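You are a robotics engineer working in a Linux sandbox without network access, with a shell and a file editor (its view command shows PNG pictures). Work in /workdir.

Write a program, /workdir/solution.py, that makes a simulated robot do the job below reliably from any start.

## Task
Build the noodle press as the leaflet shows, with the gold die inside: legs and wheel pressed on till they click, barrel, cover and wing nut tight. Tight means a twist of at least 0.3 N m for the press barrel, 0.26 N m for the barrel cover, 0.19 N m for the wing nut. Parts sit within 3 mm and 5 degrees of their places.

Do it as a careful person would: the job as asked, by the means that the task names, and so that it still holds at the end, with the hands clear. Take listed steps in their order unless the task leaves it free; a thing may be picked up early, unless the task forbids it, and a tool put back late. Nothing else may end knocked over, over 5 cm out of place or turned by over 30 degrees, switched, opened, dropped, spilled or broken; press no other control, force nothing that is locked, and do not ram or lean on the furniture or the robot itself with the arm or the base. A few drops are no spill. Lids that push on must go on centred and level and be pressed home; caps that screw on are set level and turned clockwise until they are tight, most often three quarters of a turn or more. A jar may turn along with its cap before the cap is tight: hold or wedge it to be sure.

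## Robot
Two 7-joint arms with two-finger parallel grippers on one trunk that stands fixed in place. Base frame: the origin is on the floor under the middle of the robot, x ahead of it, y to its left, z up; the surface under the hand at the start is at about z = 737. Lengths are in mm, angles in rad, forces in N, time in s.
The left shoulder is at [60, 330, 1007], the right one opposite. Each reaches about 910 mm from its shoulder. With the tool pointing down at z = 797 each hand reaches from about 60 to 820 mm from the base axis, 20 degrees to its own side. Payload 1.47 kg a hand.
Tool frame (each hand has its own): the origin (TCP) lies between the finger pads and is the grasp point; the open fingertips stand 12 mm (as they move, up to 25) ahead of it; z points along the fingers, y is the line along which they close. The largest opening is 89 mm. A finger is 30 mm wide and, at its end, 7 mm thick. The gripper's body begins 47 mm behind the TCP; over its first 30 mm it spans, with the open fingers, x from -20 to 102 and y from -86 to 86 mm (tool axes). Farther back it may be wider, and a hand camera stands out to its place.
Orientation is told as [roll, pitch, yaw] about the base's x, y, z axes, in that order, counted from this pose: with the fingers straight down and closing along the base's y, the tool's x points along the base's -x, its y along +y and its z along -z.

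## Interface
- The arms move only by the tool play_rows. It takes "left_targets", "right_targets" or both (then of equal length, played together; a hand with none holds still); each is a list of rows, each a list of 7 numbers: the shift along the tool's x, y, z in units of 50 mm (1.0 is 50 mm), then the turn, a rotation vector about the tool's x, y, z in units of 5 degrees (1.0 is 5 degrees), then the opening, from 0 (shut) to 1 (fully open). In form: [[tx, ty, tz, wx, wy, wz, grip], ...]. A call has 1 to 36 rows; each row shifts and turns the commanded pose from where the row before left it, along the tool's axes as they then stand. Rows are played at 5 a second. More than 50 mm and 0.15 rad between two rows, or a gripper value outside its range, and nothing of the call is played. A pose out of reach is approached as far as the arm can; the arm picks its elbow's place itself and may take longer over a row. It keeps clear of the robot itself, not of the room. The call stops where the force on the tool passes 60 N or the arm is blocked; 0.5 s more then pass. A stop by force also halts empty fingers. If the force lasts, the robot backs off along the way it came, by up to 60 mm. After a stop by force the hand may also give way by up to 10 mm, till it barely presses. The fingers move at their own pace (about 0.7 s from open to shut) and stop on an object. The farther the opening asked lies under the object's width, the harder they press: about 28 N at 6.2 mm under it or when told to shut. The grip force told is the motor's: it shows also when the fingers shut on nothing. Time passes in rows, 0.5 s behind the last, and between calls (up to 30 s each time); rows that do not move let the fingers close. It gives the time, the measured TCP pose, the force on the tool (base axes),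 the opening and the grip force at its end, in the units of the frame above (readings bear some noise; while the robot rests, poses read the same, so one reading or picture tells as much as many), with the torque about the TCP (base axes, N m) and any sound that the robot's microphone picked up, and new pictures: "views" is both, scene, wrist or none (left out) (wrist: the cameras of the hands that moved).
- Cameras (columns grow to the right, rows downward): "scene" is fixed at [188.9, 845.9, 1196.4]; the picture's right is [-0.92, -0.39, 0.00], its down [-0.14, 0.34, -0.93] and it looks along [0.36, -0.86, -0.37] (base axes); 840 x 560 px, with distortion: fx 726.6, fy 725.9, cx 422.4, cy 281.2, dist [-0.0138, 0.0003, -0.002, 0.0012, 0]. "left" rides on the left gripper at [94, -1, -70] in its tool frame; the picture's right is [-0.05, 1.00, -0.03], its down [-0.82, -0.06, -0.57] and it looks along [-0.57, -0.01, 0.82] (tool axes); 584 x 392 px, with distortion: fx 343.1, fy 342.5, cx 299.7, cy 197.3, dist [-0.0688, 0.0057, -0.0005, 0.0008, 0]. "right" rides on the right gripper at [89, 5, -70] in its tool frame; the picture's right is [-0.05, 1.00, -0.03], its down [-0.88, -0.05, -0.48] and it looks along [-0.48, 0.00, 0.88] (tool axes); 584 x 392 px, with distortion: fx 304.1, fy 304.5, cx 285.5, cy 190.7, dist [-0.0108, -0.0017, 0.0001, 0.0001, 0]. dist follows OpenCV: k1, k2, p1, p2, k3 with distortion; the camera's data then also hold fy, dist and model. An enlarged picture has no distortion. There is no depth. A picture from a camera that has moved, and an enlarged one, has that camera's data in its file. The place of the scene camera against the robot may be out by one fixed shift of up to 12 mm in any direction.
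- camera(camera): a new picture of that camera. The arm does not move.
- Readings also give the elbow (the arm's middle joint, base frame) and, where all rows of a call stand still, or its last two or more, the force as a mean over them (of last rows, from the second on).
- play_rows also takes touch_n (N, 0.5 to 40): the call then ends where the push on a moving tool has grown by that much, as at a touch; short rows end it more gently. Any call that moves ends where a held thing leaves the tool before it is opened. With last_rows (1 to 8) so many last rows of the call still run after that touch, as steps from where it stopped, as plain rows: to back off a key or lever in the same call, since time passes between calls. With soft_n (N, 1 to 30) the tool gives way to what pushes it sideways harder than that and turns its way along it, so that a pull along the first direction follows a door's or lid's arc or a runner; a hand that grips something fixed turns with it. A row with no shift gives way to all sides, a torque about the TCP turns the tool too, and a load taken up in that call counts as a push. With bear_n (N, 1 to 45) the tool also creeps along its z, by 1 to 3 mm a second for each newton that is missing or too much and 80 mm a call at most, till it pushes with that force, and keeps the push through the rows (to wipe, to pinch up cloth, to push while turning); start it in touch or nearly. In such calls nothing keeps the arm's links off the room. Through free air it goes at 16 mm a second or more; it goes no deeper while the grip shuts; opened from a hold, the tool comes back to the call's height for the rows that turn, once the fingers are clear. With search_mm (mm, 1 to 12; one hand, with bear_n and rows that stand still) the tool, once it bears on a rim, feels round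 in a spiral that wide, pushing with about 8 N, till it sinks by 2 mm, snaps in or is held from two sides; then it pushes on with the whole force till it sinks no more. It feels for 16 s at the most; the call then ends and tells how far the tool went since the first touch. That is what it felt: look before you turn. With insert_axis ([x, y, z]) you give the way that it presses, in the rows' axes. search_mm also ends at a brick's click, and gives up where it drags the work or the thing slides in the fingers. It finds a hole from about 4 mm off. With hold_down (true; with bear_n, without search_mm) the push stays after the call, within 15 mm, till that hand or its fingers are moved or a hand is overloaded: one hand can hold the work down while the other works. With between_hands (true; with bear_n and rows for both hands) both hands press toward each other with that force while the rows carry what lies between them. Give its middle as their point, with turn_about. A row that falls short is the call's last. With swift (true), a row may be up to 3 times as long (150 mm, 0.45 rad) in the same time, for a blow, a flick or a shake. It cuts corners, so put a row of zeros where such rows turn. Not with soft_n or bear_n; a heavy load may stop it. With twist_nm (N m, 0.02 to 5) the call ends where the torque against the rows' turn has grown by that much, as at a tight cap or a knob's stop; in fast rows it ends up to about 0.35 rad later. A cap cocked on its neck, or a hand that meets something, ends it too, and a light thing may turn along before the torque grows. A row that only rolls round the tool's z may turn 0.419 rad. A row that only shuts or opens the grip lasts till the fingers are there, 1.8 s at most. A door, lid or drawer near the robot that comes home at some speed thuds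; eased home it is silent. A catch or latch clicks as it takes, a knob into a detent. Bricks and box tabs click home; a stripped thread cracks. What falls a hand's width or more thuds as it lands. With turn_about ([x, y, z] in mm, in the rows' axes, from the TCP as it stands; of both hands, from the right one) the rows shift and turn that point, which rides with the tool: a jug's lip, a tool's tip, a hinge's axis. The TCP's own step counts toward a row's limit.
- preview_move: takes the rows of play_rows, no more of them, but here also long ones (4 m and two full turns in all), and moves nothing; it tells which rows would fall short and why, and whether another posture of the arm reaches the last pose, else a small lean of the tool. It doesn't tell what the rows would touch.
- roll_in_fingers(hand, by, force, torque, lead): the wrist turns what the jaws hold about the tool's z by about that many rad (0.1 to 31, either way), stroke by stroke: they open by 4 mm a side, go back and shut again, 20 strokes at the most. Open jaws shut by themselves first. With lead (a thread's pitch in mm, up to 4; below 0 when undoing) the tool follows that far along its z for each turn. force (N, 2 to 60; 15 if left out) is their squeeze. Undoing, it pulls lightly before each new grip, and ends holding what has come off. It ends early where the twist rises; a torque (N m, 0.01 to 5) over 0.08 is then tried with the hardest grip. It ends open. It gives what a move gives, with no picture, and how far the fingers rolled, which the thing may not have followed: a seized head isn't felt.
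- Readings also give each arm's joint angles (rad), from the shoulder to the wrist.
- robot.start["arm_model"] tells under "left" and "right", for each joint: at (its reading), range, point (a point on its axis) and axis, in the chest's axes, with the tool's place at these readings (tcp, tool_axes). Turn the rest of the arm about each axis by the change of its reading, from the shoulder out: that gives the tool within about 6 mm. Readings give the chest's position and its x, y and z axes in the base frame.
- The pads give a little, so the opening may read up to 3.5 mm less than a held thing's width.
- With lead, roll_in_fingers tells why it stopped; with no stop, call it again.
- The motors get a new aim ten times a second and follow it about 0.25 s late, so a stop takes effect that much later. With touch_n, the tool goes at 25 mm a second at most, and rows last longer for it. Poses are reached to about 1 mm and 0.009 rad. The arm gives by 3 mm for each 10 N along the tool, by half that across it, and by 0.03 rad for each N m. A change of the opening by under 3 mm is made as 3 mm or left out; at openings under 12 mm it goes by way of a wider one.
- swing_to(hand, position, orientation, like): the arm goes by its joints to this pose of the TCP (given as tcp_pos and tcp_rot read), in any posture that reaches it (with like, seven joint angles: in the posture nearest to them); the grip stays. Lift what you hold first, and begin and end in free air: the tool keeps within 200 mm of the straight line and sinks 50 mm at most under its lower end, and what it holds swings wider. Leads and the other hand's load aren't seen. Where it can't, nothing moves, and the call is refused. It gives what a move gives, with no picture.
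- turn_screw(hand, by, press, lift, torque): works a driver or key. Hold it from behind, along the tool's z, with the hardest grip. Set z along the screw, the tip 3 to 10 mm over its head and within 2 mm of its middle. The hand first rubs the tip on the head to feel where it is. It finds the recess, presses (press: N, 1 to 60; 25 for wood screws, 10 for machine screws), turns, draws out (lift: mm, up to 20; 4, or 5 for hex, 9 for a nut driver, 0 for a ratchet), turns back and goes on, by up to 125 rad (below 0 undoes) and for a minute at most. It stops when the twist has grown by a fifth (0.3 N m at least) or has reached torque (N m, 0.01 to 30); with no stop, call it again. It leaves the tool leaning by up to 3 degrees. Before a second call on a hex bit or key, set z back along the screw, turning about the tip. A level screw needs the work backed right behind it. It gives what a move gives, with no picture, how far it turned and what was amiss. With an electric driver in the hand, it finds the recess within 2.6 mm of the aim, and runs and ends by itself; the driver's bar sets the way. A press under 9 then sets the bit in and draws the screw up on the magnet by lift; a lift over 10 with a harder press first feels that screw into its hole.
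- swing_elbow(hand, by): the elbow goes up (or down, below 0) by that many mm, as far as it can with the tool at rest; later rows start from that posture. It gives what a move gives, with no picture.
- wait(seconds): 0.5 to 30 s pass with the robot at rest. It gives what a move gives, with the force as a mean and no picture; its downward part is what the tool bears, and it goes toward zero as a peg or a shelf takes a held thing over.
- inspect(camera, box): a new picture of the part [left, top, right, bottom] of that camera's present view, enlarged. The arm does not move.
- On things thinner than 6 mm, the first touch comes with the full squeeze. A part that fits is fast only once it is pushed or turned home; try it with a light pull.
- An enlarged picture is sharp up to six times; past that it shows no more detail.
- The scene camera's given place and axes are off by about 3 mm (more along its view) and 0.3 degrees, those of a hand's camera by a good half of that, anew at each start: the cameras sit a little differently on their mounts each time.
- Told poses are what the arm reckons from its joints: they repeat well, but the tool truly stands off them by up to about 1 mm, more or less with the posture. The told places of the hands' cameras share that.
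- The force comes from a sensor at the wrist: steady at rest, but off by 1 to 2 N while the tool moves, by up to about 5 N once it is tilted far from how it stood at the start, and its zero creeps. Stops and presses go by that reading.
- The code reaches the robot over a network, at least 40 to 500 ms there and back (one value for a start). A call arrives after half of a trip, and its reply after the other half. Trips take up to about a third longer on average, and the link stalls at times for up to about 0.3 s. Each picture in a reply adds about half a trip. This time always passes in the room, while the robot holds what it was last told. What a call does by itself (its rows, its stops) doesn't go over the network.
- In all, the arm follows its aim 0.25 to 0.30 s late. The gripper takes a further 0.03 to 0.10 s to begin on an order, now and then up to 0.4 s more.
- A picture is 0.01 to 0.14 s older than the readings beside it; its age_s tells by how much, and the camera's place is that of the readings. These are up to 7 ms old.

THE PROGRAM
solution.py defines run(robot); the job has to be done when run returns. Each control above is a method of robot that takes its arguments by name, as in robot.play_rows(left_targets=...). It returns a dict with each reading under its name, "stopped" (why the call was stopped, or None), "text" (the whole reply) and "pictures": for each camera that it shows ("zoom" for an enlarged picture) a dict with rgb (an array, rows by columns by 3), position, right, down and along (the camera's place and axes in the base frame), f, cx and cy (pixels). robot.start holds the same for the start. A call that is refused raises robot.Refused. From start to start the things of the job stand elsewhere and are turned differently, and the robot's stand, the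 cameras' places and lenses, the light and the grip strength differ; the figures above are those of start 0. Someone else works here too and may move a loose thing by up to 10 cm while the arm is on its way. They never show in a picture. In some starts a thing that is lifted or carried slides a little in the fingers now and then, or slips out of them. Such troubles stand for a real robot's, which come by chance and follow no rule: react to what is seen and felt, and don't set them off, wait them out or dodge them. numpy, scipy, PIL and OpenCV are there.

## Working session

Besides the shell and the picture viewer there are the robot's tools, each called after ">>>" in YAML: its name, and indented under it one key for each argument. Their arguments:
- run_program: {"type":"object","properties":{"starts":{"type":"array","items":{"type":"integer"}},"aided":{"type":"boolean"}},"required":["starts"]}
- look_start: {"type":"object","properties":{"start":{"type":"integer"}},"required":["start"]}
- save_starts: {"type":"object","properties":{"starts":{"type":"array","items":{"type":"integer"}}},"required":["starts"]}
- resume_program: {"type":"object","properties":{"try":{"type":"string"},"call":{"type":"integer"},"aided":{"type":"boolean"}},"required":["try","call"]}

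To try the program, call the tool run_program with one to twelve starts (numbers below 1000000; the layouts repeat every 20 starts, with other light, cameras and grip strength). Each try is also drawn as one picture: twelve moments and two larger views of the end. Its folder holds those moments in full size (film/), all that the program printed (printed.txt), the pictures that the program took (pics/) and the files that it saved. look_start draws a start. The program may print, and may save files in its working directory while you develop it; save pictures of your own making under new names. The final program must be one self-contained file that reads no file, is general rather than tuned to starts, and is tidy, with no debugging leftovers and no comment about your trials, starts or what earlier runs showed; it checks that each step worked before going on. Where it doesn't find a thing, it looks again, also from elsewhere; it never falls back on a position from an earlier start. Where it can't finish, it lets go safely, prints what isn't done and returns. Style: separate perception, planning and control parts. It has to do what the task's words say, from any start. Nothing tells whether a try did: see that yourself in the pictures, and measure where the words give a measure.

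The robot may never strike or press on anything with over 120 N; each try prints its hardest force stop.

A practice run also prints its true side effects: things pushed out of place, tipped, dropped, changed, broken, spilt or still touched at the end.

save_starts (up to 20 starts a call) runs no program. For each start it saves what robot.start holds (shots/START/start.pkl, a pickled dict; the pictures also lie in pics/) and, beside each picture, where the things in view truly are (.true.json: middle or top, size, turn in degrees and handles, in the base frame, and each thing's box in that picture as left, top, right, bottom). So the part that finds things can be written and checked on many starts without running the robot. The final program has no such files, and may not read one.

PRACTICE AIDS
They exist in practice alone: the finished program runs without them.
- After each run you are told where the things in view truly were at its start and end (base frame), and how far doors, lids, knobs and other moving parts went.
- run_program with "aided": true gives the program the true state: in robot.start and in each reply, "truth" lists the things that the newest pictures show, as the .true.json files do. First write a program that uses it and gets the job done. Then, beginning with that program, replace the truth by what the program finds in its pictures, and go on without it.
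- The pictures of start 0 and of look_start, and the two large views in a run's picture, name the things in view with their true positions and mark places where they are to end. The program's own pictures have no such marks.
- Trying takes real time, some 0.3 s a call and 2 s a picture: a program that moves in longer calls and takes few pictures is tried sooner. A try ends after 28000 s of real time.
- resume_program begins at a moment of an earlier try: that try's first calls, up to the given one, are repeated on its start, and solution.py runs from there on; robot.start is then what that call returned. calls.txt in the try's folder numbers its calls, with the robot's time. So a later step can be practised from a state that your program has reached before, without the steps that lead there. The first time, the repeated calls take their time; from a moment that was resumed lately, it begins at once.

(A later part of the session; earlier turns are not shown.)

View /workdir/pics/m.png

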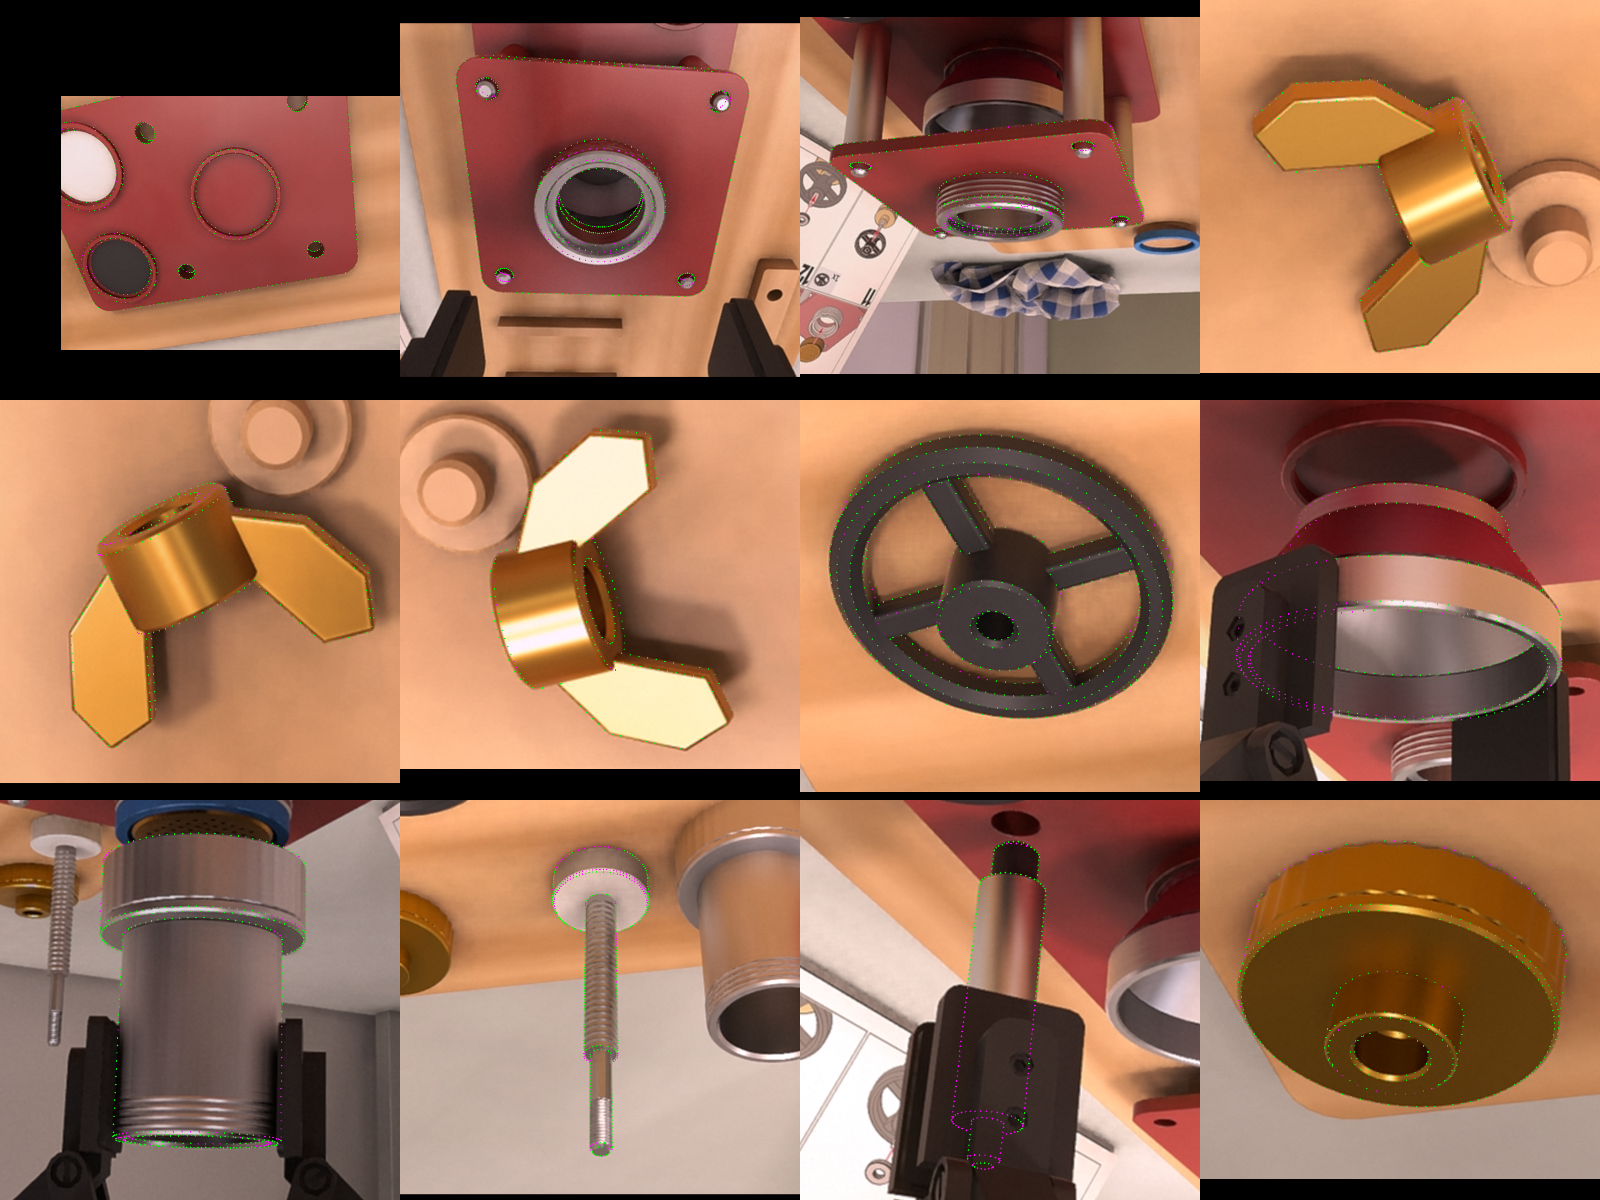

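```bash
cd /workdir && ls -la . src dev runs | head -120 && wc -l src/*.py dev/*.py
```

```text
.:
total 44
drwxr-xr-x  8 agent agent  4096 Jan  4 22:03 .
drwxr-xr-x 22 root  root   4096 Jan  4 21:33 ..
drwxr-xr-x  2 agent agent  4096 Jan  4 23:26 dev
drwxr-xr-x  2 agent agent  4096 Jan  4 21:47 pics
drwxr-xr-x 10 agent agent  4096 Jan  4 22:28 runs
drwxr-xr-x 42 agent agent  4096 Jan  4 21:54 shots
-rw-r--r--  1 agent agent 10726 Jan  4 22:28 solution.py
drwxr-xr-x  2 agent agent  4096 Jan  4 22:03 src
drwxr-xr-x  3 agent agent  4096 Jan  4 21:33 start0

dev:
total 64
drwxr-xr-x 2 agent agent 4096 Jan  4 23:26 .
drwxr-xr-x 8 agent agent 4096 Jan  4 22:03 ..
-rw-r--r-- 1 agent agent 1023 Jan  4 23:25 a.py
-rw-r--r-- 1 agent agent 2854 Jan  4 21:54 base.py
-rw-r--r-- 1 agent agent 5167 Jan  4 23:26 cad.py
-rw-r--r-- 1 agent agent  293 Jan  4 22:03 cal7.pkl
-rw-r--r-- 1 agent agent 4341 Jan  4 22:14 ex1.py
-rw-r--r-- 1 agent agent 2848 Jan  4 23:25 lib.py
-rw-r--r-- 1 agent agent  343 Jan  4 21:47 m.py
-rw-r--r-- 1 agent agent  426 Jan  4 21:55 mc.py
-rw-r--r-- 1 agent agent 1308 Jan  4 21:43 mont.py
-rw-r--r-- 1 agent agent  946 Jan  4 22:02 ortho.py
-rw-r--r-- 1 agent agent  309 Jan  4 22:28 p.sh
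-rw-r--r-- 1 agent agent  788 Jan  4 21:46 truths.py

runs:
total 40
drwxr-xr-x 10 agent agent 4096 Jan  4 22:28 .
drwxr-xr-x  8 agent agent 4096 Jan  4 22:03 ..
drwxr-xr-x  3 agent agent 4096 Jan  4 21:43 002_start1
drwxr-xr-x  4 agent agent 4096 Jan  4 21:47 003_start0
drwxr-xr-x  4 agent agent 4096 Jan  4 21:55 005_start0
drwxr-xr-x  4 agent agent 4096 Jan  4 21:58 006_start0
drwxr-xr-x  4 agent agent 4096 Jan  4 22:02 007_start2
drwxr-xr-x  4 agent agent 4096 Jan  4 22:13 008_start2
drwxr-xr-x  4 agent agent 4096 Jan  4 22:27 009_start2
drwxr-xr-x  4 agent agent 4096 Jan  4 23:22 010_start2

src:
total 36
drwxr-xr-x 2 agent agent 4096 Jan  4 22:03 .
drwxr-xr-x 8 agent agent 4096 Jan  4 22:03 ..
-rw-r--r-- 1 agent agent 8751 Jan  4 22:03 00_head.py
-rw-r--r-- 1 agent agent 1243 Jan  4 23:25 10_kit.py
-rw-r--r-- 1 agent agent 8779 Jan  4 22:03 20_fit.py
  239 src/00_head.py
   15 src/10_kit.py
  175 src/20_fit.py
   14 dev/a.py
   48 dev/base.py
   49 dev/cad.py
   66 dev/ex1.py
   43 dev/lib.py
    7 dev/m.py
    9 dev/mc.py
   20 dev/mont.py
   17 dev/ortho.py
   13 dev/truths.py
  715 total
```

```bash
cd /workdir && cat src/00_head.py src/10_kit.py src/20_fit.py
```

```text
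"""Builds the noodle press with two arms.

The file has five parts: geometry (shapes of the kit), perception (fitting those shapes to edges in
the hand cameras' pictures), planning (reach, clearance and grasps), control (guarded arm moves) and
the job (the leaflet's steps, each one checked). Lengths are in mm, angles in rad, forces in N.
"""
import itertools
from dataclasses import dataclass, field, replace
from functools import cached_property

import cv2
import numpy as np
from scipy import ndimage
from scipy.spatial import cKDTree
from scipy.spatial.transform import Rotation

# ======================================================================================
# Geometry
# ======================================================================================

X, Y, Z = np.eye(3)
DEG = np.pi / 180
DOWN = np.diag([-1.0, 1.0, -1.0])
HANDS = ("left", "right")
OTHER = {"left": "right", "right": "left"}
SIDE = {"left": 1, "right": -1}
norm = np.linalg.norm


def unit(v):
    return v / (norm(v, axis=-1, keepdims=True) + 1e-12)


def wrap(angle, period=2 * np.pi):
    return (angle + period / 2) % period - period / 2


def heading(v):
    return np.arctan2(v[1], v[0])


def level(angle):
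    """The level unit vector with this heading."""
    return np.array([np.cos(angle), np.sin(angle), 0.0])


def angle_between(a, b):
    return np.arctan2(norm(np.cross(a, b)), a @ b)


def turn(vector):
    return cv2.Rodrigues(np.asarray(vector, float))[0]


def turn_vector(matrix):
    return Rotation.from_matrix(matrix).as_rotvec()


def turn_onto(a, b):
    """The smallest turn that takes direction a to direction b."""
    return turn(unit(np.cross(a, b)) * angle_between(a, b))


@dataclass(frozen=True, eq=False)
class Pose:
    p: np.ndarray = field(default_factory=lambda: np.zeros(3))
    R: np.ndarray = field(default_factory=lambda: np.eye(3))

    def __call__(self, points):
        return np.asarray(points) @ self.R.T + self.p

    def __matmul__(self, other):
        return Pose(self(other.p), self.R @ other.R)

    @property
    def axis(self):
        return self.R[:, 2]

    def inverse(self):
        return Pose(-self.p @ self.R, self.R.T)

    def local(self, points):
        return (np.asarray(points) - self.p) @ self.R

    def shifted(self, by):
        return Pose(self.p + by, self.R)

    def turned(self, matrix, about):
        return Pose(about + matrix @ (self.p - about), matrix @ self.R)


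class Lathe:
    """A solid of revolution about z, given by its closed (radius, height) profile."""

    def __init__(self, profile, at=(0, 0), faint=()):
        self.profile = np.array(profile, float)
        self.at = np.array([*at, 0.0])
        self.rims = [tuple(c) for i, c in enumerate(self.profile) if c[0] > 0 and i not in faint]
        self.r, self.h = self.profile.T
        self.dr, self.dh = (np.roll(self.profile, -1, 0) - self.profile).T

    def creases(self, step):
        for r, h in self.rims:
            a = np.linspace(0, 2 * np.pi, max(16, int(2 * np.pi * r / step)), endpoint=False) + r + h
            yield self.at + np.c_[r * np.cos(a), r * np.sin(a), h + 0 * a], np.c_[-np.sin(a), np.cos(a), 0 * a]

    def outlines(self, eye, step):
        eye = eye - self.at
        for r, h, dr, dh in zip(self.r, self.h, self.dr, self.dh):
            if abs(dh) < 4 or r <= 0:
                continue
            c = (r + dr * (eye[2] - h) / dh) / (np.hypot(*eye[:2]) + 1e-9)
            count = max(2, int(abs(dh) / step))
            for side in (-1, 1) if abs(c) < 0.95 else ():
                out = level(heading(eye) + side * np.arccos(c))
                run = dr * out + dh * Z
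                yield (self.at + r * out + h * Z + np.outer((np.arange(count) + 0.5) / count, run),
                       np.tile(unit(run), (count, 1)))

    def blocks(self, points, rays):
        """Which of the rays from these points run into the solid."""
        o = points - self.at
        dh = np.where(np.abs(self.dh) < 1e-3, 1e-3, self.dh)
        slope = self.dr / dh
        rise = o[:, 2:] - self.h
        r0, r1 = self.r + slope * rise, slope * rays[:, 2:]
        a = (rays[:, :2] ** 2).sum(1)[:, None] - r1 ** 2
        b = (o * rays)[:, :2].sum(1)[:, None] - r0 * r1
        square = b * b - a * ((o[:, :2] ** 2).sum(1)[:, None] - r0 ** 2)
        hit = np.zeros(len(o), bool)
        for sign in (-1, 1):
            t = (sign * np.sqrt(np.abs(square)) - b) / (a + 1e-12)
            along = (rise + t * rays[:, 2:]) / dh
            hit |= ((square > 0) & (t > 0.2) & (along >= 0) & (along <= 1)).any(1)
        return hit


class Slab:
    """A convex anticlockwise outline with round holes, drawn out from low to high along a frame's z."""

    def __init__(self, outline, low, high, holes=(), frame=Pose()):
        self.outline, self.low, self.high = np.array(outline, float), low, high
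        self.holes, self.frame = holes, frame
        self.sides = np.roll(self.outline, -1, 0) - self.outline

    def creases(self, step):
        for h in (self.low, self.high):
            for corner, side in zip(self.outline, self.sides):
                count = max(1, int(norm(side) / step))
                flat = corner + np.outer((np.arange(count) + 0.5) / count, side)
                yield (self.frame(np.c_[flat, np.full(count, h)]),
                       np.tile(self.frame.R[:, :2] @ unit(side), (count, 1)))
            for x, y, r in self.holes:
                for points, tangents in Lathe([(r, h)], (x, y)).creases(step / 3):
                    yield self.frame(points), tangents @ self.frame.R.T

    def outlines(self, eye, step):
        return ()

    def blocks(self, points, rays):
        o, d = self.frame.local(points), rays @ self.frame.R
        inward = unit(self.sides[:, ::-1] * [-1, 1])
        hit = np.zeros(len(o), bool)
        for h in np.linspace(self.low, self.high, 4):
            t = (h - o[:, 2]) / (d[:, 2] + 1e-12)
            q = o[:, :2] + t[:, None] * d[:, :2]
            inside = (t > 0.2) & (q @ inward.T > (self.outline * inward).sum(1)).all(1)
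            for x, y, r in self.holes:
                inside &= norm(q - (x, y), axis=1) > r
            hit |= inside
        return hit


def rounded_box(x0, x1, y0, y1, radius):
    centres = [(x1 - radius, y1 - radius), (x0 + radius, y1 - radius),
               (x0 + radius, y0 + radius), (x1 - radius, y0 + radius)]
    return [np.array(c) + radius * level((k + i / 4) * np.pi / 2)[:2] for k, c in enumerate(centres) for i in range(5)]


class Shape:
    """A part's solids in kit units; z is its axis, and it stands on z = 0."""

    def __init__(self, name, solids, step):
        self.name, self.solids, self.step = name, solids, step
        self.creases = [c for solid in solids for c in solid.creases(step)]
        corners = np.vstack([points for points, _ in self.creases])
        self.radius = norm(corners[:, :2], axis=1).max()
        self.height = corners[:, 2].max()
        self.middle = (corners.min(0) + corners.max(0)) / 2
        self.extent = norm(corners - self.middle, axis=1).max()


@dataclass(frozen=True, eq=False)
class Thing:
    """A shape at a pose; scale is the kit's mm per unit, and score tells how well pictures bear it out."""
    shape: Shape
    pose: Pose
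    scale: float
    score: float = 0.0

    def point(self, local):
        return self.pose(np.asarray(local, float) * self.scale)

    def at(self, pose):
        return replace(self, pose=pose)

    @property
    def middle(self):
        return self.point(self.shape.middle)

    @property
    def extent(self):
        return self.shape.extent * self.scale

    @property
    def tilt(self):
        return angle_between(self.pose.axis, Z)

    def hides(self, points, eye):
        """Which points this thing hides from the eye."""
        rays = unit(eye - points)
        near = norm(np.cross(self.middle - points, rays), axis=1) < self.extent + 1
        hidden = np.zeros(len(points), bool)
        if near.any():
            o, d = self.pose.local(points[near]) / self.scale, rays[near] @ self.pose.R
            hidden[near] = np.any([solid.blocks(o, d) for solid in self.shape.solids], 0)
        return hidden

    def edges(self, eye, others=()):
        """Points and tangents of the edges that show from the eye, in kit units."""
        local_eye = self.pose.local(eye) / self.scale
        lines = self.shape.creases + [o for s in self.shape.solids for o in s.outlines(local_eye, self.shape.step)]
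        points, tangents = (np.vstack(column) for column in zip(*lines))
        for thing in (self, *others):
            shown = ~thing.hides(self.point(points), eye)
            points, tangents = points[shown], tangents[shown]
        return points, tangents


CORNERS = [(40, 40), (40, -40), (-40, 40), (-40, -40)]
POCKETS = [(80, 30), (80, -30)]
BASE = Shape("base", [Slab(rounded_box(-64, 109, -58.5, 58.5, 10), -11, 0, [(*c, 5.1) for c in CORNERS])], 3)
DIE = Shape("die", [Lathe([(0,0),(19,0),(19,9.4),(18.4,10),(0,10)])], 1.5)
RING = Shape("ring", [Lathe([(19.5,0),(23.7,0),(23.7,6),(19.5,6)])], 1.5)
BOWL = Shape("bowl", [Lathe([(0,0),(22,0),(22,5),(31.5,21),(31.5,29.5),(29,29.5),(29,21),(19,3),(0,3)])], 2)
LEG = Shape("leg", [Lathe([(0,0),(4.5,0),(4.5,9),(6.6,9),(6.6,58),(3,58),(3,66),(2,67),(0,67)])], 1)
PLATE = Shape("plate", [Slab(rounded_box(-50, 50, -50, 50, 8), 0, 7, [(*c, 3.7) for c in CORNERS]+[(0,0,16)]),Lathe([(16,7),(24,7),(24,17),(19.5,17),(19.5,14),(16,14)])], 2.5)
BARREL = Shape("barrel", [Lathe([(24.6,0),(27.5,0),(27.5,17),(21,20),(21,73),(18,73),(18,17),(24.6,15)])], 2)
PISTON = Shape("piston", [Lathe([(0,0),(17,0),(17,10),(5,10),(5,80),(3.2,80),(3.2,108),(0,108)])], 1.2)
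COVER = Shape("cover", [Lathe([(21.6,0),(24.5,0),(24.5,13),(10,13),(10,21.5),(5.7,21.5),(5.7,10),(21.6,10)])], 1.5)
WHEEL = Shape("wheel", [Lathe([(29,0),(35,0),(35,8),(29,8)]),Lathe([(4,0),(11.5,0),(11.5,18),(4,18)])], 2)
WASHER = Shape("washer", [Lathe([(4,0),(10,0),(10,2.6),(4,2.6)])], 0.8)


# ======================================================================================
# Perception
# ======================================================================================

class View:
    """An undistorted picture with its camera's pose, and the edges found in it."""
    BINS = 12

    def __init__(self, picture, camera, fingers=()):
        self.rgb, self.camera, self.fingers = picture["rgb"], camera, list(fingers)
        self.f, self.centre = picture["f"], np.array([picture["cx"], picture["cy"]]) - 0.5
        self.size = np.array(self.rgb.shape[1::-1])

    def project(self, points):
        local = self.camera.local(points)
        return self.f * local[..., :2] / np.maximum(local[..., 2:], 1.0) + self.centre

    def ray(self, pixels):
        flat = (np.asarray(pixels, float) - self.centre) / self.f
        return unit(flat @ self.camera.R[:, :2].T + self.camera.axis)

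    def on_level(self, pixels, z):
        rays = self.ray(pixels)
        return self.camera.p + rays * (z - self.camera.p[2]) / np.minimum(rays[..., 2:], -1e-3)

    def pixels_per_mm(self, point):
        return self.f / max(self.camera.local(point)[2], 1.0)

    def shows(self, pixels, margin=3):
        return ((pixels >= margin) & (pixels < self.size - margin - 1)).all(-1)

    @cached_property
    def edgels(self):
        """Sub-pixel places, normals and strengths (0 to 1) of the picture's colour edges."""
        image = np.log(cv2.GaussianBlur(self.rgb.astype(np.float32), (0, 0), 0.8) + 40)
        gx, gy = (cv2.Scharr(image, cv2.CV_32F, *d) / 32 for d in ((1, 0), (0, 1)))
        xx, yy, xy = (gx * gx).sum(2), (gy * gy).sum(2), (gx * gy).sum(2)
        size = np.sqrt((xx + yy + np.hypot(xx - yy, 2 * xy)) / 2)
        floor = max(0.012, 2.6 * np.median(size))
        rows, columns = np.nonzero(size > floor)
        angle = np.arctan2(2 * xy[rows, columns], (xx - yy)[rows, columns]) / 2
        places, normals, here = np.c_[columns, rows], np.c_[np.cos(angle), np.sin(angle)], size[rows, columns]
        before, after = (ndimage.map_coordinates(size, (places + s * normals).T[::-1], order=1) for s in (-1, 1))
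        peak = (here > before) & (here >= after)
        places = places + normals * ((after - before) / (2 * (2 * here - before - after) + 1e-9))[:, None]
        return places[peak], normals[peak], np.minimum(1.0, here[peak] / (2 * floor))

    @cached_property
    def distances(self):
        """For each edge direction, every pixel's distance to such an edge, in quarter pixels."""
        places, normals, strengths = self.edgels
        columns, rows = np.clip(np.rint(places).astype(int), 0, self.size - 1).T
        angles = heading(normals.T)
        maps = []
        for k in range(self.BINS):
            chosen = (np.abs(wrap(angles - k * np.pi / self.BINS, np.pi)) < 0.26) & (strengths > 0.6)
            free = np.ones(self.size[::-1], np.uint8)
            free[rows[chosen], columns[chosen]] = 0
            maps.append(np.minimum(4 * cv2.distanceTransform(free, cv2.DIST_L2, 3), 255).astype(np.uint8))
        return np.array(maps)

    @cached_property
    def tree(self):
        return cKDTree(self.keys(*self.edgels[:2]))

    @staticmethod
    def keys(places, normals):
        nx, ny = normals.T
        return np.c_[places, 4 * (nx * nx - ny * ny), 8 * nx * ny]

    def trace(self, thing, points, tangents):
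        """Pixels and picture normals of a thing's edge points."""
        pixels = self.project(thing.point(points))
        along = unit(self.project(thing.point(points + 0.1 * tangents)) - pixels)
        return pixels, along[:, ::-1] * [1, -1]

    def support(self, pixels, normals, tolerance):
        """How near (0 to 1) each pixel is to an edge of its direction; 0 outside the picture."""
        bins = np.rint(np.arctan2(normals[..., 1], normals[..., 0]) * self.BINS / np.pi).astype(int) % self.BINS
        cells = np.clip(np.rint(pixels).astype(int), 0, self.size - 1)
        table = np.exp(-0.5 * (np.arange(256) / 4 / tolerance) ** 2).astype(np.float32)
        return table[self.distances[bins, cells[..., 1], cells[..., 0]]] * self.shows(pixels, 0)

    def best_shift(self, pixels, normals, reach):
        """The shift, within reach pixels, that lays these edge points best on the picture's edges."""
        thin = max(1, len(pixels) // 160)
        pixels, normals = pixels[::thin], normals[::thin]
        step = max(1.0, reach / 14)
        shifts = square_grid(reach, step)
        while True:
            merit = self.support(pixels + shifts[:, None], normals, max(1.0, 0.7 * step)).mean(1)
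            best = shifts[np.argsort(-merit)[:10]]
            if step <= 1:
                return best[0]
            step = max(1.0, step / 2.5)
            shifts = (best[:, None] + square_grid(2 * step, step)).reshape(-1, 2)

    def match(self, pixels, normals):
        """Each point's offset along its normal to the nearest like edge, and the trust in that match."""
        places, found, strengths = self.edgels
        if len(places) == 0:
            return np.zeros(len(pixels)), np.zeros(len(pixels))
        nearest = self.tree.query(self.keys(pixels, normals))[1]
        gap = places[nearest] - pixels
        offset = (gap * normals).sum(1)
        aside = (gap ** 2).sum(1) - offset ** 2
        alike = np.abs((found[nearest] * normals).sum(1))
        return offset, strengths[nearest] * (alike > 0.9) * (aside < 6 + 0.3 * offset ** 2)


def square_grid(reach, step):
    line = np.arange(-round(reach / step), round(reach / step) + 1) * step
    return np.stack(np.meshgrid(line, line), -1).reshape(-1, 2)


def freedom(shift, tilt, spin=0.0, size=0.0, axes=np.eye(3), axis=Z):
    """How far a fit may move a thing: columns of spreads of (shift, turn, scale)."""
    spread = np.zeros((7, 8))
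    spread[:3, :3] = axes * shift
    spread[3:6, 3:6] = (np.eye(3) - np.outer(axis, axis)) @ (axes * tilt)
    spread[3:6, 6] = spin * axis
    spread[6, 7] = size
    return spread


def moved(thing, change):
    """The thing shifted, turned about its middle and rescaled by a (shift, turn, scale) vector."""
    R, scale = turn(change[3:6]) @ thing.pose.R, thing.scale * (1 + change[6])
    return replace(thing, pose=Pose(thing.middle + change[:3] - scale * R @ thing.shape.middle, R), scale=scale)


def pixel_gradients(view, world, normals):
    """How far each point's pixel moves along its normal for each mm that the point moves."""
    local = view.camera.local(world)
    depth = local[:, 2:]
    slope = np.c_[normals, -(normals * local[:, :2] / depth).sum(1)] * view.f / depth
    return slope @ view.camera.R.T


def fit(guess, views, spread, reach=6.0, others=(), slack=0.4, coarse=1.0):
    """Lays a thing's edges on those of the views, each of which may be off by about slack mm."""
    thing, state = guess, np.zeros(spread.shape[1] + 2 * len(views))
    own = [slice(spread.shape[1] + 2 * i, spread.shape[1] + 2 * i + 2) for i in range(len(views))]
    zooms = [view.pixels_per_mm(guess.middle) for view in views]
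    marks = []
    for round_, tolerance in enumerate(np.geomspace(coarse, 0.2, 12)):
        if round_ % 5 == 0:
            edges = [thing.edges(v.camera.p, [*others, *v.fingers]) for v in views]
        normal, pull, marks = np.eye(len(state)), -state, []
        for view, (points, tangents), mine, zoom in zip(views, edges, own, zooms):
            pixels, normals = view.trace(thing, points, tangents)
            if round_ == 0 and reach and len(pixels):
                state[mine] = view.best_shift(pixels, normals, reach * zoom) / (slack * zoom)
                pull[mine] = -state[mine]
            pixels = pixels + state[mine] * slack * zoom
            shown = view.shows(pixels)
            if shown.sum() < 8:
                continue
            world, pixels, normals = thing.point(points[shown]), pixels[shown], normals[shown]
            offset, trust = view.match(pixels, normals)
            width = max(0.6, tolerance * zoom)
            weight = trust * np.exp(-0.5 * (offset / width) ** 2) / width ** 2
            slope = pixel_gradients(view, world, normals)
            arm = world - thing.middle
            rows = np.zeros((len(world), len(state)))
            rows[:, :spread.shape[1]] = np.c_[slope, np.cross(arm, slope), (slope * arm).sum(1)] @ spread
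            rows[:, mine] = normals * slack * zoom
            normal += rows.T @ (rows * weight[:, None])
            pull += rows.T @ (weight * offset)
            marks.append(trust * np.exp(-0.5 * (offset / max(0.8, 0.3 * zoom)) ** 2))
        state = state + np.linalg.solve(normal, pull)
        thing = moved(guess, spread @ state[:spread.shape[1]])
    return replace(thing, score=float(np.concatenate(marks).mean()) if marks else 0.0)
```

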